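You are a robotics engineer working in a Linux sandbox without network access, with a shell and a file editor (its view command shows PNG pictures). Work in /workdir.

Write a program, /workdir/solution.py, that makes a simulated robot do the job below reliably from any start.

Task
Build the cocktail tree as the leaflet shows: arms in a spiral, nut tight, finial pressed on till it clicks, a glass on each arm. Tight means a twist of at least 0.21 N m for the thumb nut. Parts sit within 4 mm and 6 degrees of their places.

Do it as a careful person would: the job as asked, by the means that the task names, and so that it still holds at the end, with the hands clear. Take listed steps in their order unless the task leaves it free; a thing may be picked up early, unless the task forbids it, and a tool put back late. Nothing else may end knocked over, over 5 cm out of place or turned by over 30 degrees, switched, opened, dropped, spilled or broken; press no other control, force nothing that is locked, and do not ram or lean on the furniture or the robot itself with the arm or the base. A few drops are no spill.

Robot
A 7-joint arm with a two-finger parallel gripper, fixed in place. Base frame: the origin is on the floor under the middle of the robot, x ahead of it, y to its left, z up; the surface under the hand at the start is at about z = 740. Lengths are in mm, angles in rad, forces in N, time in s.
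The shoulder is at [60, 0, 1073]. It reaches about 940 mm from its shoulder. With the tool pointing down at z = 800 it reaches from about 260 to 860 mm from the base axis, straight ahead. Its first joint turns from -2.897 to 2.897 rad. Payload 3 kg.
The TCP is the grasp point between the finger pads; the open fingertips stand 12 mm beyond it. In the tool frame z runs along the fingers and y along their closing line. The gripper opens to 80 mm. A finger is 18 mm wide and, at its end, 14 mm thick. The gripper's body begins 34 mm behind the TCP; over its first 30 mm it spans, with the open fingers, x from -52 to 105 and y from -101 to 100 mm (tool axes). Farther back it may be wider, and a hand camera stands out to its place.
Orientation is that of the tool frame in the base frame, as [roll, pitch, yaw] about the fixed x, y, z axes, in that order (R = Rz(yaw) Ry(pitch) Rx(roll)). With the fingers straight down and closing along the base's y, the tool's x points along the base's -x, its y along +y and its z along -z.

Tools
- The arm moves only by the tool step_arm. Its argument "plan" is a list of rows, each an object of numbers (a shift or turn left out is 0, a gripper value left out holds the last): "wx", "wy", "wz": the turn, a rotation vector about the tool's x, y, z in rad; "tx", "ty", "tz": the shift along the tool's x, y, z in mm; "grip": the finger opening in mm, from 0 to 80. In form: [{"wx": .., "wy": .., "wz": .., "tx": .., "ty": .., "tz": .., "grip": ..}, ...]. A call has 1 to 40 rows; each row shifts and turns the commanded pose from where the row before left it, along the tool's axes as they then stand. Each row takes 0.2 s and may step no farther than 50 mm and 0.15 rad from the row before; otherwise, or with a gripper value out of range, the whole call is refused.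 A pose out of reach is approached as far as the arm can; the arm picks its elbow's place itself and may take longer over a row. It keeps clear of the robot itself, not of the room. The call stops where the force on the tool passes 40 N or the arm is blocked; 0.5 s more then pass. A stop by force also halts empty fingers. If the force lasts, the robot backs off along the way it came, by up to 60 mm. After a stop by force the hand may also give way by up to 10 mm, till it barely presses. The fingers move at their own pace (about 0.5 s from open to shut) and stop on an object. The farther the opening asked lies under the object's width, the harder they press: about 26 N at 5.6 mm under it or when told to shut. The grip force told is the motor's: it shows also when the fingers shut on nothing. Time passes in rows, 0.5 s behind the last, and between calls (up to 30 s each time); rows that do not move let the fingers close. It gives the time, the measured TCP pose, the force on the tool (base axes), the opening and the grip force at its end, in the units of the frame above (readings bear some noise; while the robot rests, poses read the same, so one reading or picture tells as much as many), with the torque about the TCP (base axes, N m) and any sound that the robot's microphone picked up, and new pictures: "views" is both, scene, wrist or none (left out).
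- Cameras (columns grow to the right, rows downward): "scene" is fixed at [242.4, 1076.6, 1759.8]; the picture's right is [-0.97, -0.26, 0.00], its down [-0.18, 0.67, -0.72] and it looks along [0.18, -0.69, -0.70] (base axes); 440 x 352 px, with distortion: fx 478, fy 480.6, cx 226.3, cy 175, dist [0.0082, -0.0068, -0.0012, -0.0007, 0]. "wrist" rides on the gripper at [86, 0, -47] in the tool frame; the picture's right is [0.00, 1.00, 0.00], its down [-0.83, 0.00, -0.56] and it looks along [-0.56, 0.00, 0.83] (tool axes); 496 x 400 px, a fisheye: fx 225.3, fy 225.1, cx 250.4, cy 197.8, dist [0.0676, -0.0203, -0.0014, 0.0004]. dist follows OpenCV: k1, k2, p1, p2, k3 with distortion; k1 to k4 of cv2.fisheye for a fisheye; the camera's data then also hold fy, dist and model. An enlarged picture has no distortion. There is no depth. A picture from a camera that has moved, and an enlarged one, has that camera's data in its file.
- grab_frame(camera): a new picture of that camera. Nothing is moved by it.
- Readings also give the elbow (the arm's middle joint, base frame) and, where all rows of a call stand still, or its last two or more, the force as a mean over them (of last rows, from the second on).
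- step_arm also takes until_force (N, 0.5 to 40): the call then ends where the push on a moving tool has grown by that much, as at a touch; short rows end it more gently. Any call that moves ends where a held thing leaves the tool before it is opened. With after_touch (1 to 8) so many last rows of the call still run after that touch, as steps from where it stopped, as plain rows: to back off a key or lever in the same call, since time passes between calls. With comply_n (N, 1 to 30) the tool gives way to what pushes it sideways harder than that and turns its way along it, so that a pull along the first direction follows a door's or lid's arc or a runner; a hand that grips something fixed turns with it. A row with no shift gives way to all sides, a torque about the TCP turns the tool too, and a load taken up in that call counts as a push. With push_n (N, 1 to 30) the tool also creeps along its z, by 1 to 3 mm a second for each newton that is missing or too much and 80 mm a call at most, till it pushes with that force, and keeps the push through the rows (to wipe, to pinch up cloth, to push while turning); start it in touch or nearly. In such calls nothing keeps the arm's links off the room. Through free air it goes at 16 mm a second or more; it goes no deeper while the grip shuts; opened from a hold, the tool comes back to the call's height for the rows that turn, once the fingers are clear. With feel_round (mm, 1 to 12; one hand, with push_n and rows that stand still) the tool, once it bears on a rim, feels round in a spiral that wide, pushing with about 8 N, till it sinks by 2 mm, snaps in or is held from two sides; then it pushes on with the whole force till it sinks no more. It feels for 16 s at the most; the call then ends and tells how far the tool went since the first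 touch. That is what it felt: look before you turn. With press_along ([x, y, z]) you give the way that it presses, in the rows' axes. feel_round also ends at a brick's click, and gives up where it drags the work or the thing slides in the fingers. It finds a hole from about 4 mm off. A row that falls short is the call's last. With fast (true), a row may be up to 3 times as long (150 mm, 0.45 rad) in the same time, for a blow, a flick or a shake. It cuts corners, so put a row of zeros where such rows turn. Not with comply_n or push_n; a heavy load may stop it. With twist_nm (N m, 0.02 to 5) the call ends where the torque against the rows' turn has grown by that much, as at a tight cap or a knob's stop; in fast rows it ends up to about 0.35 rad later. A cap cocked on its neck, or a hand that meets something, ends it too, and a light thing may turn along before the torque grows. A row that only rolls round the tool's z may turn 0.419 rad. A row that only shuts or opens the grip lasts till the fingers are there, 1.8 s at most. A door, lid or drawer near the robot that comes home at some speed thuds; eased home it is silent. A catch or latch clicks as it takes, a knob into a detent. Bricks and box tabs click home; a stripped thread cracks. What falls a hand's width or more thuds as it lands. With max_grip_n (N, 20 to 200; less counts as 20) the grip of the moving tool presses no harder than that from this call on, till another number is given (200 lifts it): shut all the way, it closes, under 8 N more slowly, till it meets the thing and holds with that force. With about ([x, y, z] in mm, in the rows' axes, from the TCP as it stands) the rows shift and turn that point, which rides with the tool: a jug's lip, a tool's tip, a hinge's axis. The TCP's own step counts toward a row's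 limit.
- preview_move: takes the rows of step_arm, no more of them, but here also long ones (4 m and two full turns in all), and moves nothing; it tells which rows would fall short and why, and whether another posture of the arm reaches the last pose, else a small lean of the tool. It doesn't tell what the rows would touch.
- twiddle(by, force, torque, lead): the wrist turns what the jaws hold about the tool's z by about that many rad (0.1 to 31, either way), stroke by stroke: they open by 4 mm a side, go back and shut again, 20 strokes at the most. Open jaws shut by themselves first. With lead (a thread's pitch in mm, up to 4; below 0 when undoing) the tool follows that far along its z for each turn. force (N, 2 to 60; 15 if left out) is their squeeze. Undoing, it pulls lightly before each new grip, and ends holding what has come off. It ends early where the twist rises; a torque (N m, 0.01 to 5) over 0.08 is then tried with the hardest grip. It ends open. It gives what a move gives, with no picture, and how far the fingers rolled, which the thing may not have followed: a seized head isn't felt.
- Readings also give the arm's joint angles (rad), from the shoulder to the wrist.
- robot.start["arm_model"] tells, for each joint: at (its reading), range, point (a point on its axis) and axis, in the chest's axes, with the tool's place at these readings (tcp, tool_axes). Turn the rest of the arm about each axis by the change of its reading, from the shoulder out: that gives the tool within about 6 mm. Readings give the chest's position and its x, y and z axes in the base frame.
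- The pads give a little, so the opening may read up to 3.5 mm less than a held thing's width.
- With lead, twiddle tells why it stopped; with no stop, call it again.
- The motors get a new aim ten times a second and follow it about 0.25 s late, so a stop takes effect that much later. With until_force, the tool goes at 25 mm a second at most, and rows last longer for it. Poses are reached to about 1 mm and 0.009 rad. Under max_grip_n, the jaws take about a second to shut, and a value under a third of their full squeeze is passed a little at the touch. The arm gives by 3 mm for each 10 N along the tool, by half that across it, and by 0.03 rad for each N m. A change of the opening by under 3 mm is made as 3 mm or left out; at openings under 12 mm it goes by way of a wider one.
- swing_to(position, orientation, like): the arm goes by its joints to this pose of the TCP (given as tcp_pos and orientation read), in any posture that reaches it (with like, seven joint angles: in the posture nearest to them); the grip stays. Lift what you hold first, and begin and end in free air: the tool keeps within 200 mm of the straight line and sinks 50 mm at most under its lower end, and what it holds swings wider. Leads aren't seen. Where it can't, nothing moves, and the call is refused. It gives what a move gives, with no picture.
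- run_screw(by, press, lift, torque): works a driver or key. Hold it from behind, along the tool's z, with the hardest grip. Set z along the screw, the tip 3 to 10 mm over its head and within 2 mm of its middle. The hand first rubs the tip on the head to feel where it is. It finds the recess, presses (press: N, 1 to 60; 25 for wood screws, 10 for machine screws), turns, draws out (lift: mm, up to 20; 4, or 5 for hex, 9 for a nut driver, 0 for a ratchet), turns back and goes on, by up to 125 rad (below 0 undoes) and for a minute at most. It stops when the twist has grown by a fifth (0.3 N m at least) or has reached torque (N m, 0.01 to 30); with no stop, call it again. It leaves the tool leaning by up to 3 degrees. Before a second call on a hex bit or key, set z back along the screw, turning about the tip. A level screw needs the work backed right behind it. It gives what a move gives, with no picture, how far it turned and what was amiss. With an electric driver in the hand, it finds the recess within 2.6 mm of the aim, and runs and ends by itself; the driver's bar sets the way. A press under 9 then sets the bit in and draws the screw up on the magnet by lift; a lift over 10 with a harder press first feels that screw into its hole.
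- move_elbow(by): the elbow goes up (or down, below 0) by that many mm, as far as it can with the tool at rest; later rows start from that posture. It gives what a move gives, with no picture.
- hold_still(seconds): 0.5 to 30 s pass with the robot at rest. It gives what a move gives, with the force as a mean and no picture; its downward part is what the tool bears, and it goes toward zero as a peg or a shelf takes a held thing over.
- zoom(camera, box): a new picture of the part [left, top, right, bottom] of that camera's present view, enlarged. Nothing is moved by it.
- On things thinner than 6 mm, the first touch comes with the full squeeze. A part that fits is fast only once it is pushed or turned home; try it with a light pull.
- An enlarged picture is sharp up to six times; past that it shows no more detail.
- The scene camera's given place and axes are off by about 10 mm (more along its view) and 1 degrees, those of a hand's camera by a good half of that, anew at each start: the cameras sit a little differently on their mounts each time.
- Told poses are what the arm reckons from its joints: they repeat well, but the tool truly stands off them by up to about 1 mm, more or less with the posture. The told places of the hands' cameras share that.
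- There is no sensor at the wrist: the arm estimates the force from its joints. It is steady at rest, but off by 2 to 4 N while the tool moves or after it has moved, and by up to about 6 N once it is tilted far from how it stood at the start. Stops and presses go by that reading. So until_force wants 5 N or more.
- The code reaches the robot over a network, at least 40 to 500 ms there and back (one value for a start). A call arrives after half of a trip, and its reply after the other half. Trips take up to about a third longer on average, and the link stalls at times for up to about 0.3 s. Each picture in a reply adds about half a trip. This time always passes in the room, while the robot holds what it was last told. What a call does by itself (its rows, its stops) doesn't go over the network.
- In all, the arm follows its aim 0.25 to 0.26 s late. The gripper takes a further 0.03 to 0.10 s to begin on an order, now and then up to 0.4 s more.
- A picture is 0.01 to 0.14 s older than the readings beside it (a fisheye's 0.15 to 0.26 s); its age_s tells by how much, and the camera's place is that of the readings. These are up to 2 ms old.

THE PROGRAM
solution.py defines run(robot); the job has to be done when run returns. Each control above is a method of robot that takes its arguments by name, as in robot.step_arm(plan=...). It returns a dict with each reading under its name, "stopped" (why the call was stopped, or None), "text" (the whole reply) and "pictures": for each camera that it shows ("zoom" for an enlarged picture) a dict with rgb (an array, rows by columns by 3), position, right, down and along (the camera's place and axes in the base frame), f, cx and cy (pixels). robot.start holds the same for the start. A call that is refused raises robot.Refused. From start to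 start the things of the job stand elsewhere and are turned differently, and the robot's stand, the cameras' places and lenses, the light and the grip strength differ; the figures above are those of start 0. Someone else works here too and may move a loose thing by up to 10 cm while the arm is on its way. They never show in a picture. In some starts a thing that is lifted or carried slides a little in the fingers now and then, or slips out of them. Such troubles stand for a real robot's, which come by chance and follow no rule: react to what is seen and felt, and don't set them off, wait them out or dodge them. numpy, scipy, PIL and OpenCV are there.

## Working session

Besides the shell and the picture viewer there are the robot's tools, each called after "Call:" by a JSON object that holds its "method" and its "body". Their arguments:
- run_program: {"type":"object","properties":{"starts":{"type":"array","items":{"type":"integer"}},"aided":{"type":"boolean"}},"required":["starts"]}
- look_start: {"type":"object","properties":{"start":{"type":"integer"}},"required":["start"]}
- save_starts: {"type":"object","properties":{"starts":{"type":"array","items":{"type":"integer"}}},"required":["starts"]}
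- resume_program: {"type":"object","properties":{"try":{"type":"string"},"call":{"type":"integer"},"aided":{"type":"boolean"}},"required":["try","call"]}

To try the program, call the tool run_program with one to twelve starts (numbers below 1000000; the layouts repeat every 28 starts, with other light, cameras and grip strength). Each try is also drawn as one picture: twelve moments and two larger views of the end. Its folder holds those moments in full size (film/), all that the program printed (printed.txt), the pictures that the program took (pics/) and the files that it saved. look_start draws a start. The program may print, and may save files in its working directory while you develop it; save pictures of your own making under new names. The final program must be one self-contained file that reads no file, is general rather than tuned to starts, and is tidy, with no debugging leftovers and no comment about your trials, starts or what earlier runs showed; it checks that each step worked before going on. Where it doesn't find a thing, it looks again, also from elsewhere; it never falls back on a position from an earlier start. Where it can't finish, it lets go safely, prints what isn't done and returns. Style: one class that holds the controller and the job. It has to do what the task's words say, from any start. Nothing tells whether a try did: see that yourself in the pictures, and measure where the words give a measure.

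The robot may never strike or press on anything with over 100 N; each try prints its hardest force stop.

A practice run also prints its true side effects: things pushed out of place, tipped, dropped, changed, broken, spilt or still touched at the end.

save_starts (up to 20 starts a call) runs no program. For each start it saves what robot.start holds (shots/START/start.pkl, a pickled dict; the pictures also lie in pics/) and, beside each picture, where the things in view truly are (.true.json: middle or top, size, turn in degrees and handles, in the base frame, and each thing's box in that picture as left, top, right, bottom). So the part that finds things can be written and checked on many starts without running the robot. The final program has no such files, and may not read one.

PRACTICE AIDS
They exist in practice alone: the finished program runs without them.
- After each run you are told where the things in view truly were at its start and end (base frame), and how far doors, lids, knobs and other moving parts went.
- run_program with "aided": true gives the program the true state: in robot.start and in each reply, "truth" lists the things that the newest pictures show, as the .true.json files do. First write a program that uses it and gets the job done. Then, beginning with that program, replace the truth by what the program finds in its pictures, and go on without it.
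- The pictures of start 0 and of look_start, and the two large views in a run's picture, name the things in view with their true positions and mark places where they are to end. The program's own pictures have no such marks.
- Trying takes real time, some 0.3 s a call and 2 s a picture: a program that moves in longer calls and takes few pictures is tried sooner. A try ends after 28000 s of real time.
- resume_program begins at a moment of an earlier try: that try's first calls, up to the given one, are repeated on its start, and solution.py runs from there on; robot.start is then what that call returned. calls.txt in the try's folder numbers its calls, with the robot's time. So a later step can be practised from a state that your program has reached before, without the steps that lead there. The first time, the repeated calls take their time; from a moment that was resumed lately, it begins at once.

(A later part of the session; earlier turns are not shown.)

View /workdir/runs/055_start2853/film.png

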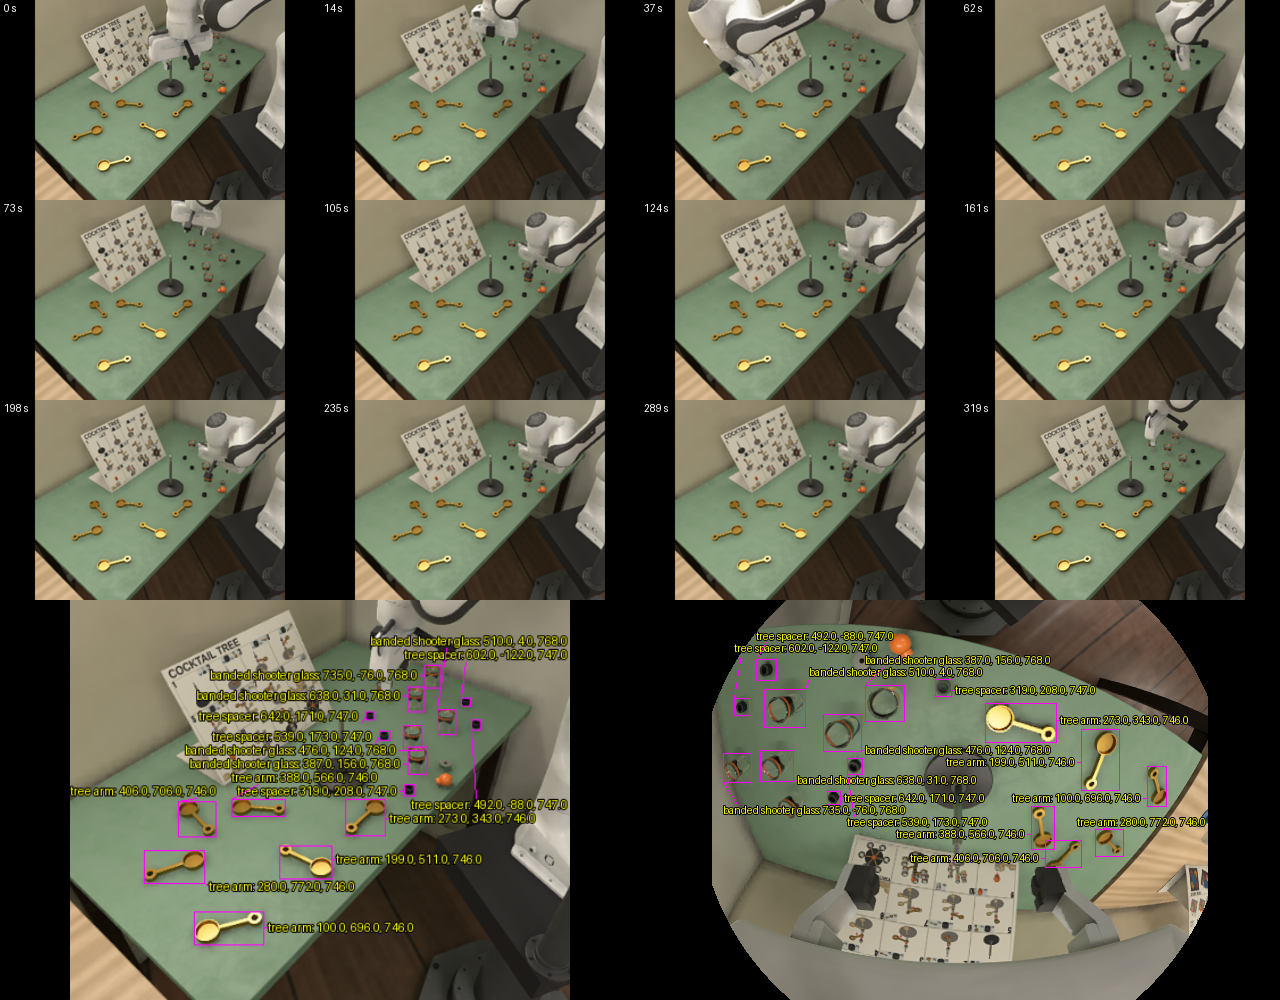

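```bash
cd /workdir && sed -n 1,470p src/e_ctl.py
```

```text
class CocktailTree:
    """The controller and the job. A setback raises RuntimeError, and the step is tried anew."""

    def __init__(self, robot):
        self.robot = robot
        self.reply = robot.start
        self.lens = robot.start["pictures"]["wrist"]
        self.tint = table_tint(self.lens["rgb"])
        self.mount = np.zeros(6)
        self.foot = self.room = None
        self.first_angle = 0.0
        self.parts, self.doubted, self.balked, self.built = [], [], [], []
        self.held = None
        self.at_tree = self.clicked = self.fell_short = False
        joints = self.reply["joint angles"]
        self.yaw = joints[0] + joints[2] - joints[6]
        self.adopt_pose()

    # ---------------------------------------------------------------- motion

    @property
    def tcp(self):
        return np.array(self.reply["tcp_pos"], float)

    @property
    def gap(self):
        return self.reply["finger_gap"]

    def call(self, control, **arguments):
        self.reply = getattr(self.robot, control)(**arguments)
        self.clicked |= any(note.startswith("heard") and ("snap" in note or "click" in note)
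                            for note in self.reply["text"].splitlines())
        return self.reply

    def adopt_pose(self):
        """Takes the measured pose for the commanded one, as the arm does after a stop."""
        self.aim, self.axes = self.tcp, read_axes(self.reply)
        self.yaw += wrap(bearing(self.axes[:, 1]) - PI / 2 - self.yaw)
        self.tilt = np.arctan2(self.axes[:, 2] @ heading(self.yaw), -self.axes[2, 2])

    def rows_through(self, poses, step):
        """Rows that lead through (position, yaw, tilt) poses; the aim goes to the last."""
        rows = []
        for pose in poses:
            start = np.r_[self.aim, self.yaw, self.tilt]
            way = np.r_[pose] - start
            count = int(max(1, np.ceil(np.linalg.norm(way[:3]) / step), np.ceil(np.hypot(*way[3:]) / 0.13)))
            for i in range(1, count + 1):
                *position, self.yaw, self.tilt = start + way * i / count
                axes = hand_axes(self.yaw, self.tilt)
                shift = (position - self.aim) @ self.axes
                spin = Rotation.from_matrix(self.axes.T @ axes).as_rotvec()
                rows.append(dict(zip(("tx", "ty", "tz", "wx", "wy", "wz"), map(float, (*shift, *spin)))))
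                self.aim, self.axes = np.array(position), axes
        return rows

    def follow(self, poses, step=45.0, grip=None, **options):
        """Moves through the poses and tells whether the hand got to the last."""
        rows = self.rows_through(poses, step)
        if grip is not None:
            rows[0]["grip"] = float(grip)
        for first in range(0, len(rows), 40):
            reply = self.call("step_arm", plan=rows[first:first + 40], **options)
            self.fell_short = "out of reach" in reply["text"]
            if reply["stopped"] or self.fell_short:
                self.adopt_pose()
                return False
        return True

    def move(self, position, yaw=None, tilt=None, **options):
        pose = position, self.yaw if yaw is None else yaw, self.tilt if tilt is None else tilt
        return self.follow([pose], **options)

    def rise(self, height, **options):
        return self.move(self.aim + height * UP, **options)

    def lower_to(self, z, force=8.0):
        """Goes straight down to a height; tells whether it got there without a touch."""
        return self.move(at_height(self.aim, z), step=5.0, until_force=force)

    def settle(self, position, yaw, tilt, point=np.zeros(3)):
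        """Eases the hand to a pose close by, and works off the arm's own error at a point of the tool frame."""
        goal = position + hand_axes(yaw, tilt) @ point
        free = self.move(position, yaw, tilt, **({"until_force": 12} if position[2] < self.aim[2] - 8 else {}))
        for _ in range(2):
            miss = goal - self.tcp - read_axes(self.reply) @ point
            if free and np.linalg.norm(miss[:2]) > 0.55:
                free = self.move(self.aim + 0.7 * miss.clip(-2, 2))
        self.check_hold()
        if not free:
            raise RuntimeError("the hand met something at the tree")

        self.call("step_arm", plan=[{"grip": float(opening)}])

    def load(self):
        """The held part as balls in the tool frame."""
        points = self.held.origin + rims_of(self.held.kind) @ self.held.axes.T
        return np.column_stack([points, np.zeros(len(points))])

    def body_at(self, position, yaw, tilt, opening, swivel=0.3, loaded=False):
        """The balls of the hand, its load and the forearm at a pose, and the reach to spare."""
        axes = hand_axes(yaw, tilt)
        limbs, spans = zip(*[forearm(position, axes, angle) for angle in (0, -swivel, swivel)])
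        carried = [HAND, fingers(opening)] + ([self.load()] if loaded and self.held is not None else [])
        reach = min(STRETCHED - spans[0], apart(position - WRIST_BACK * axes[:, 2], SHOULDER) - FOLDED)
        return np.vstack([placed(np.vstack(carried), position, axes), *limbs]), reach

    def clearance(self, position, yaw, tilt, opening, columns, beneath=False):
        """How far the robot at a pose is from the columns, the room and the ends of its reach."""
        balls, reach = self.body_at(position, yaw, tilt, opening)
        twist = abs(yaw - bearing(position - SHOULDER) - PI / 4)
        return min(column_gaps(columns, balls, beneath).min(), room_gaps(self.room, balls).min() - 6, reach,
                   12 + 30 * max(0.0, 2.9 - twist), 18 + 40 * wrist_bend(position, hand_axes(yaw, tilt)))

    def travel(self, position, yaw, tilt, grip=None):
        """Goes to a pose in an arc about the robot, away from the walls and over all that stands in the way."""
        self.raise_elbow()
        columns = self.obstacles()
        opening = max(self.gap, grip or 0)
        ends = np.array([[apart(p, SHOULDER), bearing(p - SHOULDER), p[2], *angles]
                         for p, *angles in ((self.aim, self.yaw, self.tilt), (position, yaw, tilt))])
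        swing = np.hypot(yaw - self.yaw, tilt - self.tilt)
        count = int(np.ceil(max(apart(self.aim, position) / 36, swing / 0.125, 1)))
        poses = []
        for i, (radius, azimuth, z, *angles) in enumerate(np.linspace(*ends, count + 1)):
            point = round_robot(radius, azimuth, z)
            for _ in range(30):
                balls, reach = self.body_at(point, *angles, opening, 0.6, True)
                if i in (0, count) or (room_gaps(self.room, balls).min() > 25 and reach > 0):
                    break
                inward = round_robot(400, bearing(self.foot - SHOULDER), z) - point
                point = point + 8 * unit(inward)
            poses.append((point + max(0.0, clear_lift(columns, balls)) * UP, *angles))
        heights = ndimage.maximum_filter1d([pose[0][2] for pose in poses], 3)
        poses = [(at_height(point, z), *angles) for (point, *angles), z in zip(poses, heights)]
        arrived = self.follow(poses + [(position, yaw, tilt)], grip=grip)
        self.check_hold()
        if not arrived:
            raise RuntimeError("the arm was stopped on its way")
        self.raise_elbow()

    def raise_elbow(self):
        """Brings the elbow back over the line to the hand if it has wandered aside."""
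        if abs((self.reply["elbow"] - SHOULDER) @ heading(bearing(self.aim - SHOULDER) + PI / 2)) > 120:
            self.call("move_elbow", by=200)
            self.adopt_pose()
        if np.linalg.norm(self.aim - self.tcp) > 2.0:
            self.adopt_pose()

    def unwind(self, stuck=False):
        """Undoes a twist of the upper arm or the wrist by a swing high above the table.

        A shoulder that has turned right round comes back only while the upper arm swings from behind it to the front.
        """
        here, middle = bearing(self.aim - SHOULDER), bearing(self.foot - SHOULDER)
        close_by = round_robot(np.clip(apart(self.aim, SHOULDER), 420, 520), here, TABLE + 310)
        inner, outer = (round_robot(radius, middle, TABLE + 350) for radius in (510, 595))
        for start, end, yaw in ((close_by, close_by, np.clip(self.yaw, here - 1.5, here + 3.0)),
                                (inner, outer, middle + PI / 4)):
            joints = self.reply["joint angles"]
            if abs(joints[2]) < 0.8 and abs(joints[4]) < 2.0 and not stuck:
                return
            try:
                self.travel(start, yaw, 0.0)
            except RuntimeError:
                if not self.fell_short or self.aim[2] < TABLE + 150:
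                    raise
            azimuth, orientation = bearing(end - SHOULDER), Rotation.from_matrix(hand_axes(yaw, 0.0)).as_euler("xyz")
            try:
                self.call("swing_to", position=end.tolist(), orientation=orientation.tolist(),
                          like=np.array([azimuth, 0.0, 0.0, 2.3, 0.0, 0.9, azimuth - yaw]).tolist())
            except self.robot.Refused:
                continue
            self.yaw, stuck = yaw, False
            self.adopt_pose()
            self.check_hold()

    # ---------------------------------------------------------------- seeing

    def view_of(self, picture):
        told = np.array(picture["position"], float), picture_axes(picture)
        tool = told[1] @ CAMERA_AXES.T
        rgb = picture["rgb"].astype(np.float32)
        view = Record(told=told, tool=tool, tcp=told[0] - tool @ CAMERA_PLACE, gap=self.gap, rgb=rgb,
                      tone=cv2.GaussianBlur(np.sqrt(rgb), (0, 0), 0.8),
                      focus=np.array([picture["f"], picture.get("fy", picture["f"])]),
                      centre=np.array([picture["cx"], picture["cy"]]),
                      dist=picture["dist"] if picture.get("model") == "fisheye" else None)
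        return mounted(view, self.mount)

    def look(self):
        return self.view_of(self.robot.grab_frame(camera="wrist")["pictures"]["wrist"])

    def look_closely(self, *balls):
        """An enlarged picture that holds the balls, each a centre and a radius."""
        tool = read_axes(self.reply)
        lens = self.view_of(self.lens)
        lens.eye, lens.axes = posed(self.tcp + tool @ CAMERA_PLACE, tool @ CAMERA_AXES, self.mount)
        rim = np.vstack([lens.axes.T[:2], -lens.axes.T[:2]])
        pixels = project(lens, np.vstack([centre + radius * rim for centre, radius in balls]))
        size = np.array(lens.rgb.shape[1::-1])
        middle = (pixels.min(0) + pixels.max(0)) / 2
        half = np.clip(np.ptp(pixels, axis=0) / 2, 38, 150)
        middle = np.clip(middle, half, size - half)
        box = [int(edge) for edge in (*(middle - half), *(middle + half))]
        return self.view_of(self.robot.zoom(camera="wrist", box=box)["pictures"]["zoom"])

    def look_at_part(self, kind, origin, axes, slack):
        """An enlarged picture of a part at a pose, with some room about it."""
        radius, height = BULK[kind]
        if kind == "arm":
            return self.look_closely((origin + axes @ [0, 0, 6], HUB_RADIUS + slack),
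                                     (origin + axes @ [ARM_SPAN, 0, 6], CUP_RADIUS + slack))
        middle = origin + (kind != "finial") * height / 2 * axes[:, 2]
        return self.look_closely((middle, np.hypot(radius, height / 2) + slack))

    def bring_camera(self, point, back, z, yaw, tilt):
        """Takes the camera to a level distance behind a point, with the TCP at a height."""
        eye = hand_axes(yaw, tilt) @ posed(CAMERA_PLACE, CAMERA_AXES, self.mount)[0]
        self.travel(at_height(point - back * heading(yaw) - eye, z), yaw, tilt)

    def take_stock(self):
        view = self.look()
        kind, _ = STEPS[min(len(self.built), len(STEPS) - 1)]
        lost = kind if sum(not part.tipped for part in self.loose(kind)) < self.needed(kind) else None
        for part in self.parts:
            part.score *= self.needed(part.kind) > 0
        self.parts = spot_parts(view, self.tint, self.room, self.tree(self.built), self.parts, lost)
        return view

    # -------------------------------------------------- the tree and the table

    def seat(self, kind, tier):
        """Where a part belongs on the tree."""
        angle = self.first_angle + tier * 2 * PI / TIERS
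        place = self.foot + (COLLAR_TOP + tier * (ARM_HEIGHT + SPACER_HEIGHT)) * UP
        shift = {"arm": 0 * UP, "spacer": ARM_HEIGHT * UP, "nut": ARM_HEIGHT * UP,
                 "finial": (TABLE + FINIAL_HOME - BALL_RADIUS - place[2]) * UP,
                 "glass": ARM_SPAN * heading(angle) + CUP_FLOOR * UP}[kind]
        return new_part(kind, place + shift, angle)

    def tree(self, steps):
        """The columns of the tree with these steps done."""
        x, y, _ = self.foot
        return np.vstack([[x, y, FOOT_RADIUS, TABLE + FOOT_EDGE + 6, TABLE],
                          [x, y, HUB_RADIUS, TABLE + STUD_TOP, TABLE],
                          *[columns_of(self.seat(*step)) for step in steps]])

    def tree_arms(self):
        return np.vstack([columns_of(self.seat("arm", tier)) for tier in range(TIERS)])

    def obstacles(self, *besides):
        parts = [part for part in self.parts if not any(part is other for other in besides)]
        return np.vstack([self.tree(self.built), *map(columns_of, parts)])

    def crowded(self, kind, columns):
        """The columns, and those of the tree as it will be when the last part of a kind is due."""
        last = max(i for i, step in enumerate(STEPS) if step[0] == kind)
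        return np.vstack([columns, self.tree(STEPS[:last])])

    def find_foot(self):
        """Spots the tree's foot, from further places if need be."""
        foot = spot_foot(self.view_of(self.lens), self.tint)
        self.move(at_height(self.aim, max(self.aim[2], TABLE + 310)))
        for azimuth in (0.0, 0.4, -0.4, 0.0):
            if foot is None:
                self.move(round_robot(400, azimuth, TABLE + 340), azimuth, -0.2)
                foot = spot_foot(self.look(), self.tint)
        if foot is None:
            raise RuntimeError("the tree's foot is not in sight")
        self.foot = foot
        self.room = Record(origin=foot, axes=turn(bearing(foot - SHOULDER) * UP), low=[-200, -320], high=[200, 320],
                           walls=[], leaflet=None)
        self.unwind()

    def calibrate(self):
        """Finds how the camera sits on its mount, and the foot's exact place, from all round the foot."""
        azimuth = bearing(self.foot - SHOULDER)
        views = []
        for spin, back, height in ((-1.7, 95, 270), (0, 12, 260), (0, 130, 320), (1.7, 95, 270), (2.6, 10, 260)):
            self.bring_camera(self.foot, back, TABLE + height, azimuth + spin, 0.0)
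            views.append(self.look_closely((self.foot + 8 * UP, 90), (self.foot + 190 * UP, 30)))
        mount, foot, agreeing = fit_mount(views, self.foot)
        if agreeing < 4:
            self.foot = foot if agreeing > 1 else self.foot
            raise RuntimeError("the pictures of the foot do not agree")
        self.mount, self.foot = mount, foot

    def read_hexagon(self):
        """Lets the first arm point along that flat of the pole which best faces the robot."""
        home = bearing(SHOULDER - self.foot)
        self.bring_camera(self.foot, 0, TABLE + STUD_TOP + 70, self.yaw, -0.2)
        view = self.look_closely((self.foot + HEX_TOP * UP, 15))
        fit = locate([view], pole_outline, self.foot, LEVEL, [4, 4, 0.2, 0, 0, 0.55], 0.45, 7)
        if fit.share < 0.62:
            self.bring_camera(self.foot, 0, self.aim[2], workable(self.yaw + 1.2, self.foot), -0.2)
            raise RuntimeError("the pole's flats are not to be seen")
        self.first_angle = home + wrap(bearing(fit.axes[:, 0]) - home, PI / 3)

    def refind_tree(self):
        """Finds the tree's place and turn anew, in case it has been moved."""
        self.bring_camera(self.foot, 40, TABLE + 310, workable(self.yaw + 0.8, self.foot), 0.0)
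        view = self.look_closely((self.foot, 180))
        rim = locate([view], foot_outline, self.foot, LEVEL, [112, 112, 0.5, 0, 0, 0], 4.0)
        if rim.share > 0.5:
            self.foot = at_height(rim.origin, TABLE)
        arms = [self.seat(*step) for step in self.built if step[0] == "arm"]
        if not arms:
            return self.read_hexagon()
        fit = locate([view], arm_outline, *frame_of(arms[-1]), [3, 3, 3, 0, 0.05, 0.8], 2.0, 80)
        if fit.share > 0.45:
            self.first_angle += wrap(bearing(fit.axes[:, 0]) - arms[-1].angle)

    def look_out(self, along, across, yaw):
        """Takes stock from high above a place that is given in the table's frame."""
        room = self.room
        point = room.origin + room.axes @ [along, np.clip(across, room.low[1] + 180, room.high[1] - 180), 0]
        point = round_robot(min(apart(point, SHOULDER), 680), bearing(point - SHOULDER), TABLE + 310)
        self.travel(point, bearing(room.axes[:, 0]) + yaw, -0.3, grip=80)
        return self.take_stock()

    def survey(self):
        """Charts the room and lists the loose parts."""
        views = []
        for lookout in LOOKOUTS:
            views.append(self.look_out(*lookout))
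            if len(views) > 1:
                self.room = chart_room(views, self.tint, self.foot)
            if len(views) >= 4 and all(len(self.loose(kind)) >= self.needed(kind) for kind in GRIPS):
                break

    def needed(self, kind):
        return sum(step[0] == kind for step in STEPS[len(self.built):])

    def loose(self, kind):
        """The loose parts of a kind, nearest the tree first; doubtful ones come last."""
        def doubts(part):
            return sum(other.kind == kind and apart(other.place, part.place) < 15 for other in self.doubted)

        parts = [part for part in self.parts if part.kind == kind and doubts(part) < 2]
        return sorted(parts, key=lambda part: (doubts(part), apart(columns_of(part), self.foot).min()))

    def search(self, kind):
        for lookout in LOOKOUTS:
            if len(self.loose(kind)) < self.needed(kind):
                self.look_out(*lookout)
        if not self.loose(kind):
            self.doubted = []
            raise RuntimeError(f"no {kind} is in sight")

    # ---------------------------------------------------------- taking parts

    def approach(self, position, yaw, tilt, opening, columns, sideways):
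        """Where the hand hovers, told from a grasp, and its clearance from there: from above, or in under the arms."""
        if not sideways:
            return 65 * UP, self.clearance(position, yaw, tilt, opening, columns)
        outward = np.sign(heading(yaw) @ (position - self.foot)) * heading(yaw)
        hover = max(45.0, BY_THE_TREE + 10 - apart(position, self.foot)) * outward + 15 * UP
        clearance = self.clearance(position + hover, yaw, tilt, opening, columns)
        for share in np.linspace(0, 0.8, 5):
            if clearance > -12:
                clearance = min(clearance, self.clearance(position + share * hover, yaw, tilt, opening, columns, True))
        return hover, clearance

    def best_grasp(self, part, columns, spare=False, sideways=False, hook=True):
        """The clearest grasp that lets a part go on the tree; a spare grasp only serves to shift it."""
        def rated(rank, yaw, tilt):
            along, opening, _, tilts = holds[rank]
            position = grip_place(part, along, yaw, tilt) if opening else hook_place(cup_of(part), yaw, tilt)
            hover, clearance = self.approach(position, yaw, tilt, opening, columns, sideways and opening > 0)
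            eye = position + hover + hand_axes(yaw, tilt) @ CAMERA_PLACE
            balks = sum(apart(other.position, position) < 15 and np.hypot(other.yaw - yaw, other.tilt - tilt) < 0.4
                        for other in self.balked)
            merit = min(clearance, 22) + 100 * min(clearance - LEAST_CLEARANCE, 0)
            merit -= 20 * abs(tilt - tilts[0]) + 1.5 * abs(yaw - self.yaw) + 30 * balks + 10 * rank
            merit -= 25 * screened(eye, part.place + 8 * UP, columns, 6.0)
            merit -= 15 * (crosswise and abs(np.sin(yaw - part.angle)) > 0.3)
            return Record(position=position, yaw=yaw, tilt=tilt, opening=opening, hover=hover,
                          clearance=clearance, spare=spare, rank=rank, merit=merit)

        holds = [hold for hold in holds_of(part, spare) if hook or hold[1] > 0]
        crosswise = spare and part.exact and (part.tipped == 1 or part.kind == "finial")
        grasps = sorted((rated(rank, yaw, tilt) for rank, (*_, yaws, tilts) in enumerate(holds)
                         for tilt, yaw in product(tilts, workable(part.angle + np.array(yaws), part.place))),
                        key=lambda grasp: -grasp.merit)
        if spare and grasps[0].clearance < LEAST_CLEARANCE:
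            grasps += [rated(near.rank, near.yaw + spin, np.clip(near.tilt + lean, min(SPARE_TILTS), max(SPARE_TILTS)))
                       for near, spin, lean in product(grasps[:8], (-0.09, 0, 0.09), (-0.06, 0, 0.06))]
        return max(grasps, key=lambda grasp: grasp.merit)

    def plan_tow(self, arm, hook, columns):
        """The hand's poses that draw an arm along a clear track to where it is easier to take, or None."""
        crowded = self.crowded("arm", columns)
        least_space = min(space_around(arm, self.room, columns), 6)
        least_ease = min(self.best_grasp(arm, crowded).clearance + 15, 10)
        options = []
        for way in heading(arm.angle + np.linspace(-2.5, 2.5, 21)):
            for length in range(15, 181, 15):
                end = towed(arm, length * way)
                space = space_around(end, self.room, columns)
                if space < least_space:
                    break
                ease = self.best_grasp(end, crowded).clearance if length % 45 == 0 else -np.inf
                if ease > least_ease:
                    options.append((min(ease, 22) + 0.1 * min(space, 80) - 0.02 * length, (length + 5) * way))
        for (_, shift), righting in product(sorted(options, key=lambda option: -option[0])[:15], (1.0, 0.5, 0.0)):
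            way = [(cup_of(arm) + share * shift, hook.tilt * (1 - share * righting)) for share in np.arange(1, 6) / 5]
            poses = [(hook_place(point, hook.yaw, tilt), hook.yaw, tilt) for point, tilt in way]
            if all(self.clearance(*pose, 0, columns) > min(hook.clearance - 2, LEAST_CLEARANCE) for pose in poses):
                return poses
        return None

    def spare_grasp(self, part, columns, sideways):
        """The best grasp to shift a part by; hooking an arm serves only if there is a way to draw it."""
        grasp = self.best_grasp(part, columns, True, sideways)
        if not grasp.opening:
            grasp.tow = self.plan_tow(part, grasp, columns)
        return grasp if grasp.opening or grasp.tow else self.best_grasp(part, columns, True, sideways, hook=False)

    def plan_grasp(self, part, ignored=None):
        columns = self.obstacles(part, ignored)
        grasp = self.best_grasp(part, columns)
        for sideways in (False, True)[:1 + self.by_the_tree(part)]:
            if grasp.clearance < LEAST_CLEARANCE:
                grasp = max(grasp, self.spare_grasp(part, columns, sideways), key=lambda option: option.clearance)
        return grasp

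    def by_the_tree(self, part):
        return bool(apart(columns_of(part), self.foot).min() < BY_THE_TREE)

    def choose(self, kind):
        """The next part of a kind: one that the tree will soon overhang, else the nearest that lies handily."""
        self.search(kind)
        for part in self.loose(kind):
            grasp = self.plan_grasp(part) if self.by_the_tree(part) else self.best_grasp(part, self.obstacles(part))
            if grasp.clearance >= LEAST_CLEARANCE:
                return part
        return max(self.loose(kind), key=lambda part: min(self.plan_grasp(part).clearance, 15))

    def usable_grasp(self, part):
        grasp = self.plan_grasp(part)
        if grasp.clearance < 0:
            self.doubted.append(part)
            raise RuntimeError(f"the hand has no room to take the {part.kind}")
        return grasp

    def measure(self, part):
        """Corrects a loose part's record by a close look."""
        slack = 14 + BULK[part.kind][0] * (part.tipped and not part.exact)
        fit = locate_part(self.look_at_part(part.kind, *frame_of(part), slack), part)
        confirms = part.exact and fit.tipped == part.tipped and apart(fit.place, part.place) < 3
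        if fit.share < LEAST_SHARE[part.kind] - 0.12 * confirms:
            part.score, part.exact = 0.0, False
            self.doubted.append(part)
            raise RuntimeError(f"the {part.kind} is not where it seemed")
        vars(part).update(vars(new_part(part.kind, fit.place, fit.angle, tipped=fit.tipped, exact=True)))

    def reach_for(self, part):
        """Brings the hand close to a part, looking on the way; gives the part as it now lies, and its grasp."""
        self.unwind()
        grasp = self.usable_grasp(part)
        self.travel(at_height(grasp.position + grasp.hover, TABLE + 175), grasp.yaw, grasp.tilt, grip=grasp.opening)
        self.take_stock()
        near = [other for other in self.parts if other.kind == part.kind and apart(other.place, part.place) < 125]
        if not near:
            raise RuntimeError(f"the {part.kind} is no longer there")
        part = min(near, key=lambda other: apart(other.place, part.place))
        grasp = self.usable_grasp(part)
        for looks_left in (3, 2, 1, 0):
```

```bash
cd /workdir && sed -n 470,935p src/e_ctl.py
```

```text
        for looks_left in (3, 2, 1, 0):
            self.travel(grasp.position + grasp.hover, grasp.yaw, grasp.tilt, grip=grasp.opening)
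            if looks_left:
                self.measure(part)
                grasp = self.usable_grasp(part)
            turned = np.hypot(grasp.yaw - self.yaw, grasp.tilt - self.tilt)
            if turned < 0.35 and np.linalg.norm(grasp.position + grasp.hover - self.aim) < 25:
                break
        return part, grasp

    def close_in(self, part, grasp):
        near = grasp.position + 4 * UP
        self.move(grasp.position + 0.7 * grasp.hover, grasp.yaw, grasp.tilt, grip=grasp.opening)
        self.move(near, step=5.0, until_force=8)
        if np.linalg.norm(self.aim - near) > 1.5 or not self.move(self.aim + grasp.position - self.tcp, until_force=10):
            self.doubted += [part] * any(apart(other.position, grasp.position) < 15 for other in self.balked)
            self.balked.append(grasp)
            raise RuntimeError("the fingers met something on their way in")

    def pinch(self, part, grasp):
        self.set_grip(0)
        width = self.gap if grasp.spare else GRIPS[part.kind].width
        if self.gap < EMPTY_GAP or abs(self.gap - width) > 4:
            self.set_grip(grasp.opening)
            raise RuntimeError(f"the fingers missed the {part.kind}")
        tool = read_axes(self.reply)
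        origin, axes = frame_of(part)
        self.held = Record(kind=part.kind, angle=part.angle - self.yaw, width=min(self.gap, width + 1), grasp=grasp,
                           tipped=part.tipped * grasp.spare, astray=part.tipped or grasp.spare,
                           origin=(origin - self.tcp) @ tool * [1, grasp.spare, 1], axes=tool.T @ axes)
        self.parts = [other for other in self.parts if other is not part]

    def grab(self, part, grasp):
        """Takes a part; a hand that goes in under the arms backs out again, with the part or without."""
        try:
            self.close_in(part, grasp)
            self.pinch(part, grasp)
        finally:
            if grasp.hover[:2].any():
                self.move(grasp.position + grasp.hover, step=15.0)

    def draw_out(self):
        """Draws the held part from under the tree's arms, so that it can be lifted."""
        load = placed(self.load(), self.aim, self.axes)
        if column_gaps(self.tree(self.built)[1:], load).min() < 5:
            short = ARM_SPAN + CUP_RADIUS + 10 - apart(load, self.foot).min()
            self.move(self.aim + short * heading(bearing(self.aim - self.foot)) + 3 * UP, step=15.0, until_force=15)

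    def check_hold(self):
        """A gap that narrows under the grip tells that the part has shifted in the fingers, or has left them."""
        if self.held is None:
            return
        least = max(self.held.width - 5, EMPTY_GAP)
        if self.gap <= least or self.reply["grip_force"] < 8:
            self.set_grip(0)
        if self.gap > least:
            return
        if self.gap > EMPTY_GAP:
            self.held.width = self.gap
            self.regrip()
        kind, self.held = self.held.kind, None
        raise RuntimeError(f"the {kind} slipped out of the fingers")

    def release(self, opening):
        self.set_grip(opening)
        self.held = None

    def open_spots(self, near):
        """Places on the table where the hand has room to work, the best first."""
        room = self.room
        grid = np.mgrid[room.low[0] + 70:room.high[0] - 140:25, room.low[1] + 140:room.high[1] - 140:25, :1]
        spots = room.origin + grid.reshape(3, -1).T @ room.axes.T
        spots = spots[(np.abs(apart(spots, SHOULDER) - 520) < 170) & (apart(spots, self.foot) > 240)]
        balls = np.column_stack([spots, np.zeros(len(spots))])
        free = np.minimum(column_gaps(self.obstacles(), balls), room_gaps(room, balls) - 40)
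        return spots[np.argsort(0.1 * apart(spots, near) - free.clip(None, 130))]

    def resting_pose(self, spot, yaw):
        """The hand pose that has the held part on the table: as it lay, or righted as far as the camera allows."""
        held = self.held
        finial = held.kind == "finial"
        righted = np.clip(self.holding_pose(spot, yaw)[2] - finial * LYING["finial", 0].tip, -0.9, 0.9)
        as_it_lay = held.tipped or (finial and held.grasp.spare)
        for tilt in np.arange(held.grasp.tilt if as_it_lay else righted, -1.0, -0.03):
            axes = hand_axes(yaw, tilt)
            height = max(fingertip_height(tilt), -placed(self.load(), 0, axes)[:, 2].min() - 1)
            if tilt < 0 or placed(HAND, height * UP, axes)[:, 2].min() > 7:
                break
        along = LYING[held.kind, held.tipped].along if held.tipped else 0.0
        return at_height(spot - axes @ (held.origin + along * held.axes[:, 2]), TABLE + height), yaw, tilt

    def put_down(self):
        """Sets the held part on an open spot, turned so that it is easy to take."""
        held, columns = self.held, self.obstacles()
        crowded = self.crowded(held.kind, columns)
        options = []
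        for spot, aside in product(self.open_spots(self.aim)[:100], (1.0, -1.0, 0.0, 2.0, -2.0)):
            angle = bearing(SHOULDER - spot) + aside
            part = new_part(held.kind, spot, angle, tipped=held.tipped, score=0.9, exact=True)
            pose = self.resting_pose(spot, workable(angle - held.angle, spot))
            clearance = self.clearance(*pose, held.grasp.opening, columns)
            options.append((min(clearance, self.best_grasp(part, crowded).clearance), part, pose))
            if options[-1][0] > 18:
                break
        _, part, (position, yaw, tilt) = max(options, key=lambda option: option[0])
        self.travel(position + 45 * UP, yaw, tilt)
        self.lower_to(position[2], 6.0)
        self.release(held.grasp.opening)
        self.rise(70)
        self.parts.append(part)

    def drag(self, arm, grasp):
        """Hooks the shut fingers into an arm's cup and draws it along the grasp's tow."""
        self.close_in(arm, grasp)
        self.parts = [other for other in self.parts if other is not arm]
        offset = self.aim - grasp.position
        self.follow([(position + offset, *angles) for position, *angles in grasp.tow], step=12.0, until_force=15)
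        self.move(self.aim - 5 * unit(at_height(grasp.tow[-1][0] - grasp.position, 0)))
        self.rise(160)
        self.take_stock()

    def shift(self, part, grasp):
        """Brings a part that is under the hand to a handier place."""
        if grasp.opening:
            self.grab(part, grasp)
            self.draw_out()
            self.put_down()
        else:
            self.drag(part, grasp)

    def unblock(self, part):
        """Shifts the neighbour that is most in the way of taking a part."""
        options = [(min(self.plan_grasp(other).clearance, self.plan_grasp(part, other).clearance), other)
                   for other in self.parts if other is not part and apart(other.place, part.place) < 240]
        clearance, other = max(options, key=lambda option: option[0], default=(-np.inf, None))
        if clearance > max(self.plan_grasp(part).clearance + 1, 0):
            self.shift(*self.reach_for(other))

    def take(self, kind):
        """Gets a part of a kind into the hand, first shifting it if it lies awkwardly."""
        for _ in range(6):
            part = self.choose(kind)
            if self.plan_grasp(part).clearance < LEAST_CLEARANCE:
                self.unblock(part)
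            part, grasp = self.reach_for(part)
            if not grasp.spare and not part.tipped:
                return self.grab(part, grasp)
            self.shift(part, grasp)
        raise RuntimeError(f"the {kind} cannot be brought to a handy place")

    def make_room(self):
        """Shifts the parts that the growing tree would put out of the hand's reach."""
        for kind in GRIPS:
            turns = [i for i, step in enumerate(STEPS) if step[0] == kind]
            for part, index in zip(self.loose(kind), turns):
                if kind == "finial" and apart(part.place, self.foot) < 260:
                    part, _ = self.reach_for(part)
                now, later = (max(self.best_grasp(part, self.tree(STEPS[:count]), spare).clearance
                                  for spare in (False, True)) for count in (0, index))
                if later < min(14, now - 1):
                    self.shift(*self.reach_for(part))

    # -------------------------------------------------------- building the tree

    def held_frame(self):
        tool = read_axes(self.reply)
        return self.tcp + tool @ self.held.origin, tool @ self.held.axes

    def look_in_hand(self):
        """Measures how the part sits between the fingers; one that sits badly is to be taken anew."""
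        held = self.held
        origin, axes = self.held_frame()
        view = self.look_at_part(held.kind, origin, axes, 12)
        ranges, lever = {"arm": ([5, 0.8, 6, 0.01, 0.12, 0.015], 50),
                         "finial": ([3, 0.8, 6, 0.13, 0.12, 0], 20)}.get(held.kind, ([3, 0.8, 6, 0.02, 0.12, 0], 20))
        fit = locate([view], OUTLINES[held.kind], origin, axes, ranges, 1.2, lever)
        if fit.share < 0.72:
            wide = locate([view], OUTLINES[held.kind], origin, axes, np.array(ranges) * [3, 1, 3, 1, 3, 1], 1.8, lever)
            fit = wide if wide.share > fit.share + 0.08 else fit
        if fit.share >= LEAST_SHARE[held.kind]:
            tool = read_axes(self.reply)
            held.origin, held.axes = (fit.origin - self.tcp) @ tool, tool.T @ fit.axes
        low, high = GRIPS[held.kind].leans
        cocked = held.kind == "finial" and abs(held.axes[1, 2]) > 0.05
        if cocked or fit.share < LEAST_SHARE[held.kind] or not low < self.holding_pose(self.foot, 0.0)[2] < high:
            self.regrip()

    def regrip(self):
        self.held.astray = True
        raise RuntimeError(f"the {self.held.kind} sits badly in the fingers")

    def holding_pose(self, origin, yaw):
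        """The hand pose that has the held part upright at a place; an arm takes its turn from yaw too."""
        tilt = np.arctan2(-self.held.axes[0, 2], -self.held.axes[2, 2])
        if self.held.kind == "arm":
            yaw -= wrap(bearing(hand_axes(0.0, tilt) @ self.held.axes[:, 0]) - PI)
        return origin - hand_axes(yaw, tilt) @ self.held.origin, yaw, tilt

    def align(self, origin, yaw):
        """Brings the held part upright to a place close by."""
        self.settle(*self.holding_pose(origin, yaw), self.held.origin)

    def sink(self, z, force):
        """Lowers the held part to a height or a touch; gives how far above that height it is."""
        self.lower_to(self.aim[2] + z - self.held_frame()[0][2], force)
        self.check_hold()
        return self.held_frame()[0][2] - z

    def threaded(self, z, force):
        """Lowers the held part along the pole, and gives the height at which it is then seen."""
        self.sink(z, force)
        self.look_in_hand()
        return self.held_frame()[0][2]

    def over_stud(self, yaw):
        """Measures the stud's place with the hand turned as it will be there, and brings the part over it."""
        position, turned, tilt = self.holding_pose(self.foot + (STUD_TOP + 28) * UP, yaw)
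        self.bring_camera(self.foot, 15, position[2], turned, tilt)
        view = self.look_closely((self.foot + STUD_TOP * UP, 16))
        fit = locate([view], stud_outline, self.foot, LEVEL, [6, 6, 0.2, 0, 0, 0], 0.4)
        if fit.share < 0.58:
            self.refind_tree()
            raise RuntimeError("the stud is not where it was")
        self.foot = at_height(fit.origin, TABLE)
        self.at_tree = True
        self.move(*self.holding_pose(self.foot + (STUD_TOP + 28) * UP, yaw))
        self.check_hold()
        self.look_in_hand()
        self.align(self.foot + (STUD_TOP + 4) * UP, yaw)

    def let_go(self, opening):
        self.release(opening)
        self.rise(60)

    def fit_arm(self, seat):
        yaw = workable(seat.angle + PI, self.foot)
        self.over_stud(yaw)
        if self.threaded(TABLE + STUD_FOOT + 3, 8.0) > TABLE + STUD_FOOT + 12:
            raise RuntimeError("the arm's hub caught on the stud")
        self.align(self.foot + (STUD_FOOT + 3) * UP, yaw)
        if self.threaded(max(TABLE + HEX_TOP - 7, seat.place[2] + 1), 10.0) > TABLE + HEX_TOP - 1.5:
            raise RuntimeError("the arm's hub caught on the pole")
        for _ in range(3):
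            if self.sink(min(seat.place[2] + 0.5, self.held_frame()[0][2]), 12.0) < 4:
                break
            self.look_in_hand()
            self.align(at_height(self.foot, self.held_frame()[0][2] + 1), yaw)
        self.let_go(GRIPS["arm"].opening)

    def fit_spacer(self, _seat):
        """Threads the spacer on until the stud is close under the hand's body, and lets it slide down the pole."""
        self.over_stud(bearing(self.foot - SHOULDER))
        self.lower_to(TABLE + STUD_TOP - 29.5, 10.0)
        self.check_hold()
        if self.held_frame()[0][2] > TABLE + STUD_FOOT + 3:
            raise RuntimeError("the spacer caught on the stud")
        self.let_go(GRIPS["spacer"].opening)

    def fit_nut(self, seat):
        self.over_stud(bearing(self.foot - SHOULDER))
        if self.sink(seat.place[2] + 4, 7.0) > 9:
            raise RuntimeError("the nut caught on the stud")
        self.let_go(GRIPS["nut"].opening)

    def tighten(self, seat, nut):
        """Runs the nut down the stud until it stands the twist, and sees that it is home."""
        grip, yaw = GRIPS["nut"], bearing(self.foot - SHOULDER)
        position = at_height(nut.origin, max(nut.origin[2], seat.place[2]) + grip.height)
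        self.travel(position + 60 * UP, yaw, 0.0, grip=grip.opening)
        self.settle(position, yaw, 0.0)
        for _ in range(4):
            stopped = self.call("twiddle", by=17, force=15, torque=NUT_TORQUE, lead=THREAD_PITCH)["stopped"]
            self.adopt_pose()
            if stopped:
                break
        self.move(at_height(self.aim, seat.place[2] + grip.height))
        tight = any(self.twist_stood() >= NUT_TIGHT for _ in range(3))
        self.let_go(grip.opening)
        nut = self.find_on_tree(seat)
        if not tight or nut is None or nut.origin[2] > seat.place[2] + 3:
            raise RuntimeError("the nut is not tight yet")

    def twist_stood(self):
        """The twist that the nut stands under the hardest grip, told against the open hand's readings."""
        def torque():
            self.follow([(self.aim, self.yaw - 0.025, 0.0)] * 4)
            return self.reply["moment"][2]

        self.set_grip(GRIPS["nut"].opening)
        free = np.mean([torque() for _ in range(3)])
        self.set_grip(0)
        return np.mean([torque() for _ in range(6)]) - free

    def roomiest_yaw(self, origin, opening, columns):
        """The yaw at which the hand is clearest of the columns while it has its part at a place."""
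        def room(yaw):
            return self.clearance(*self.holding_pose(origin, yaw), opening, columns)

        yaw = max(workable(ALL_ROUND, origin), key=lambda yaw: min(room(yaw), 22) - abs(yaw - self.yaw))
        if room(yaw) < LEAST_CLEARANCE / 2:
            self.regrip()
        return yaw

    def fit_finial(self, seat):
        """Sets the finial's neck on the stud, feeling about if it catches, and presses it down."""
        home, opening = seat.place[2] + BALL_RADIUS, GRIPS["finial"].opening
        above = self.foot + (STUD_TOP + NECK_END) * UP
        yaw = self.roomiest_yaw(at_height(self.foot, home), opening, self.tree_arms())
        self.travel(*self.holding_pose(above + 22 * UP, yaw))
        self.at_tree, self.clicked = True, False
        for ahead, aside in ((0, 0), (1.5, 0), (-1.5, 0), (0, 1.5), (0, -1.5)):
            self.look_in_hand()
            self.align(above + ahead * heading(yaw) + aside * heading(yaw + PI / 2) + 4 * UP, yaw)
            if self.sink(home - 2, 8.0) < 6:
                break
            self.rise(8)
        else:
            self.refind_tree()
            raise RuntimeError("the finial caught on the stud")
        if not self.clicked:
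            self.sink(home - 12, 24.0)
        self.let_go(opening)

    def press_home(self, finial):
        """Presses the finial from above with the shut fingertips."""
        yaw, top = bearing(self.foot - SHOULDER), finial.origin + (BALL_RADIUS + 12) * UP
        self.travel(top + 30 * UP, yaw, 0.0, grip=0)
        self.settle(top + 12 * UP, yaw, 0.0)
        self.lower_to(top[2] - 16, 32.0)
        self.rise(50)
        if not self.clicked:
            self.draw_off(finial)
            raise RuntimeError("the finial does not click")

    def draw_off(self, finial):
        """Takes the finial off the stud, to be set on afresh, if a light pull frees it."""
        grip, tilt = GRIPS["finial"], LYING["finial", 0].tip + GRIPS["finial"].tilts[0]
        yaw = max(workable(ALL_ROUND, self.foot),
                  key=lambda yaw: min(self.clearance(finial.origin, yaw, tilt, grip.opening, self.tree_arms()), 22)
                  - abs(yaw - self.yaw))
        self.travel(finial.origin + 60 * UP, yaw, tilt, grip=grip.opening)
        self.settle(finial.origin, yaw, tilt)
        self.set_grip(0)
        if self.rise(20, step=2.0, until_force=8):
            self.held = Record(kind="finial", angle=PI, width=grip.width, tipped=0, astray=False, origin=np.zeros(3),
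                               axes=hand_axes(PI, tilt).T, grasp=Record(opening=grip.opening, spare=False))
        else:
            self.let_go(grip.opening)

    def fit_glass(self, seat):
        yaw = self.roomiest_yaw(seat.place, 62, self.obstacles())
        self.travel(*self.holding_pose(seat.place + 62 * UP, yaw))
        view = self.look_closely((seat.place, CUP_RADIUS + 16))
        fit = locate([view], cup_outline, seat.place - CUP_FLOOR * UP, LEVEL, [10, 10, 1.5, 0.02, 0.02, 0], 1.2)
        if fit.share < 0.55:
            self.refind_tree()
            raise RuntimeError("the arm's cup is not where it should be")
        self.first_angle += wrap(bearing(fit.origin - self.foot) - seat.angle)
        floor = fit.origin + CUP_FLOOR * UP
        self.look_in_hand()
        yaw = self.roomiest_yaw(floor, 62, self.obstacles())
        self.travel(*self.holding_pose(floor + 62 * UP, yaw))
        self.at_tree = True
        self.align(floor + 14 * UP, yaw)
        if self.sink(floor[2] - 1.5, 6.0) > 6:
            raise RuntimeError("the glass caught on the cup's rim")
        self.let_go(62)

    def find_on_tree(self, seat):
        """Looks for a part on its seat, from several sides if need be; gives its fit, or None."""
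        origin = seat.place + {"finial": BALL_RADIUS, "nut": 4.0, "arm": 1.5}.get(seat.kind, 0.0) * UP
        axes = turn(seat.angle * UP)
        spin, lever = {"arm": (0.11, 50), "nut": (0.27, 15)}.get(seat.kind, (0, 25))
        for aside in (None, 0.0, 1.2, -1.2):
            if aside is not None:
                self.bring_camera(seat.place, 70, TABLE + STUD_TOP + 65, bearing(self.foot - SHOULDER) + aside, 0.0)
            view = self.look_at_part(seat.kind, origin, axes, 10)
            ranges = [2.5, 2.5, 6, 0, 0.1 * (seat.kind == "arm"), spin]
            fit = locate([view], OUTLINES[seat.kind], origin, axes, ranges, 1.3, lever)
            if fit.share > LEAST_SHARE[seat.kind] and np.linalg.norm(fit.origin - origin) < 6.5:
                return fit
        return None

    def do_step(self, kind, tier):
        """Puts a part on the tree, unless an earlier attempt has left it there, and makes it fast."""
        fit = self.find_on_tree(self.seat(kind, tier)) if self.at_tree and self.held is None else None
        if fit is None:
            self.at_tree = False
            if self.held is None:
                self.take(kind)
            getattr(self, f"fit_{kind}")(self.seat(kind, tier))
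            fit = self.find_on_tree(self.seat(kind, tier))
        if fit is None:
            self.refind_tree()
            raise RuntimeError(f"the {kind} is not on its seat")
        if kind == "arm":
            self.first_angle += wrap(bearing(fit.axes[:, 0]) - self.seat(kind, tier).angle)
        elif kind == "nut":
            self.tighten(self.seat(kind, tier), fit)
        elif kind == "finial" and not self.clicked:
            self.press_home(fit)
        self.at_tree = False
        self.built.append((kind, tier))

    # ---------------------------------------------------------------- the job

    def recover(self, afresh=False):
        """Draws the hand up and out of a setback, and looks at the table; afresh, it sets its part down."""
        self.adopt_pose()
        if self.foot is None:
            return
        stuck = self.fell_short
        load = 0.0 if self.held is None else self.aim[2] - self.held_frame()[0][2] + 10
        clear = TABLE + (STUD_TOP + 45 + load if apart(self.aim, self.foot) < 130 else 180)
        self.rise(max(0.0, clear - self.aim[2]))
        self.check_hold()
        if self.aim[2] > clear - 25 and (stuck or self.held is not None):
            self.unwind(stuck)
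        if self.held is not None and (self.held.astray or afresh):
            self.at_tree = False
            self.put_down()
        elif self.held is None and self.parts:
            self.take_stock()

    def persist(self, action, *arguments):
        for attempt in range(ATTEMPTS):
            try:
                if attempt:
                    self.recover(afresh=attempt % 4 == 0)
                return action(*arguments)
            except (RuntimeError, ValueError, cv2.error, self.robot.Refused) as setback:
                reason = setback
                print(f"Setback: {reason}.")
        raise RuntimeError(reason)

    def withdraw(self):
        """Sets down whatever is in the hand and draws the hand back from the table."""
        if self.held is not None:
            self.put_down()
        azimuth = bearing(self.foot - SHOULDER)
        self.travel(round_robot(380, azimuth, TABLE + 320), azimuth, 0.0, grip=80)

    def build(self):
        try:
            for action in (self.find_foot, self.calibrate, self.read_hexagon, self.survey, self.make_room):
                self.persist(action)
            for step in STEPS:
                self.persist(self.do_step, *step)
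            print("The cocktail tree is built.")
        except RuntimeError as setback:
            missing = [kind if kind in ("nut", "finial") else f"{kind} {tier + 1}"
                       for kind, tier in STEPS if (kind, tier) not in self.built]
            print(f"Stopped, as {setback}. Not done: {', '.join(missing)}.")
        if self.foot is not None:
            try:
                self.persist(self.recover)
                self.persist(self.withdraw)
            except RuntimeError as setback:
                print(f"The hand could not draw back, as {setback}.")
                if self.held is not None:
                    self.lower_to(TABLE + fingertip_height(self.tilt))
                    self.let_go(self.held.grasp.opening)


def run(robot):
    CocktailTree(robot).build()
```

```bash
cd /workdir && cat dev/mk.py | cut -c1-200 | head -120
```

```text
# usage: mk.py final | mk.py [stop=expr] [from=try:call] [custom=file] [keep=0]
import sys,base64,glob
src=''.join(open(f).read().rstrip('\n')+'\n\n\n' for f in sorted(glob.glob('/workdir/src/?_*.py'))).rstrip('\n')+'\n'
while '\n\n\n\n' in src: src=src.replace('\n\n\n\n','\n\n\n')
if sys.argv[1:]!=['final']:
    o=dict(a.split('=',1) for a in sys.argv[1:])
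    src+=open('/workdir/dev/harness.py').read()+f"STOP={o.get('stop')}\nKEEP={o.get('keep',1)}\n"
    if 'from' in o:
        t,c=o['from'].split(':'); f=glob.glob(f'/workdir/runs/{t}*/state_{c}.pkl')[0]
        src+=f"CALL={c}\nSTATE={base64.b64encode(open(f,'rb').read())!r}\n"
    else: src+="STATE=None\n"
    if 'custom' in o: src+=open(o['custom']).read()
open('/workdir/solution.py','w').write(src); compile(src,'s','exec')
```

```bash
cd /workdir && python3 dev/mk.py "stop=('do_step','spacer',0)" keep=0 && cat dev/harness.py | cut -c1-220 | head -90
```

```text
# ===== dev harness
import pickle, base64, os, time, sys
np.set_printoptions(suppress=True,precision=2,linewidth=200)
os.makedirs('fits',exist_ok=True)
_log=open('log.txt','w',buffering=1)
def L(*a): print(*a,file=_log)
_STD=('time_s','tcp_pos','orientation','ft_force','moment','finger_gap','grip_force','joint angles','elbow','chest','joints allow','mean force')
class Spy:
    def __init__(s,r,n=0): s._r=r; s.n=n; s.start=r.start; s.Refused=r.Refused
    def __getattr__(s,k):
        f=getattr(s._r,k)
        def g(**kw):
            try: r=f(**kw)
            except s.Refused as e:
                L('REFUSED',k,e); raise
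            s.n+=1
            if k not in('zoom','grab_frame','preview_move'):
                fr=sys._getframe(1); names=[]
                while fr and len(names)<9:
                    names.append(fr.f_code.co_name); fr=fr.f_back
                names=[n for n in names if n not in('call','follow','move','persist','build','run','do_step','w','<module>','custom')][:3]
                ex=[l for l in r['text'].split('\n') if l and not l.startswith(_STD+('stops so far','stopped'))]
                L(f"{s.n} t{r['time_s']:.0f} {'<'.join(names)} p{r['tcp_pos']} F{r['ft_force']} Mz{r['moment'][2]} g{r['finger_gap']} e{(r['elbow']-SHOULDER)@heading(bearing(r['tcp_pos']-SHOULDER)+PI/2):.0f} q{np.round(r
            return r
        return g
def _draw(view,items,text='',size=420):
    im=view.rgb.astype(np.uint8); P=[]
    for outline,o,A in items:
        e=seen_edges(view,outline,o,A); P.append(project(view,o+e[:,:3]@A.T))
    P=np.vstack(P); k=size/max(im.shape[:2])
    im=cv2.resize(im,None,fx=k,fy=k,interpolation=cv2.INTER_AREA)
    for p in ((P+.5)*k-.5).clip(-1e3,1e3): cv2.circle(im,(int(p[0]*16),int(p[1]*16)),12,(0,255,255),-1,cv2.LINE_AA,4)
    cv2.putText(im,text,(3,28),0,.45,(255,255,0),1); return im[:,:,::-1]
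_locate=locate; _J=None; _best={}
def locate(views,outline,origin,axes,ranges,*a,**k):
    r=_locate(views,outline,origin,axes,ranges,*a,**k)
    name=getattr(outline,'__name__','x').replace('_outline',''); key=(_J.robot.n,name)
    if r.share>=_best.get(key,-1):
        _best[key]=r.share
        d=(r.origin-origin)@axes; w=Rotation.from_matrix(axes.T@r.axes).as_rotvec()
        L(f'   fit {_J.robot.n} {name} {sys._getframe(1).f_code.co_name} share {r.share:.2f} at {r.origin} d{d} w{np.round(w*57.3,1)}')
        cv2.imwrite(f'fits/{_J.robot.n:03d}_{name}.jpg',_draw(views[0],[(outline,r.origin,r.axes)],f'{r.share:.2f} {np.round(d,1)}'))
        if KEEP:
            v=dict(vars(views[0])); v['rgb']=cv2.imencode('.png',v['rgb'].astype(np.uint8))[1]; v.pop('tone')
            pickle.dump((v,origin,axes,ranges,a,k),open(f'fits/{_J.robot.n:03d}_{name}.pkl','wb'))
    return r
def _state(j): return {k:v for k,v in vars(j).items() if k not in('robot',)}
_persist=CocktailTree.persist
def _p(self,action,*a):
    L('==',self.robot.n,action.__name__,a,time.strftime('%M:%S'))
    pickle.dump(_state(self),open(f'state_{self.robot.n}.pkl','wb'))
    if STOP and (action.__name__,*a)==STOP: raise SystemExit
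    r=_persist(self,action,*a)
    if action.__name__=='survey':
        L('mount',self.mount*[1,1,1,57,57,57],'foot',self.foot,'first',np.degrees(self.first_angle),'room',self.room.low,self.room.high,np.degrees(bearing(self.room.axes[:,0])),self.room.walls,self.room.leaflet)
        L(' '.join(f'{p.kind[:2]}({p.place[0]:.0f},{p.place[1]:.0f}){p.score:.2f}' for p in self.parts))
    return r
CocktailTree.persist=_p
_tw=CocktailTree.twist_stood
def _tw2(self):
    r=_tw(self); L('TWIST %.2f'%r); return r
CocktailTree.twist_stood=_tw2
_print=print
def print(*a,**k):
    if 'file' not in k: _print('>>',_J.robot.n,*a,file=_log); _print(_J.robot.n,*a)
    else: _print(*a,**k)
def run(robot):
    global _J
    try:
        if STATE is None:
            _J=CocktailTree(Spy(robot)); _J.build()
        else:
            _J=CocktailTree.__new__(CocktailTree); vars(_J).update(pickle.loads(base64.b64decode(STATE))); _J.robot=Spy(robot,CALL); _J.fell_short=False
            for p in _J.parts+_J.doubted: vars(p).setdefault('tipped',False)
            custom(_J)
    except SystemExit: pass
def custom(j):
    for step in STEPS:
        if step not in j.built: j.persist(j.do_step,*step)
```

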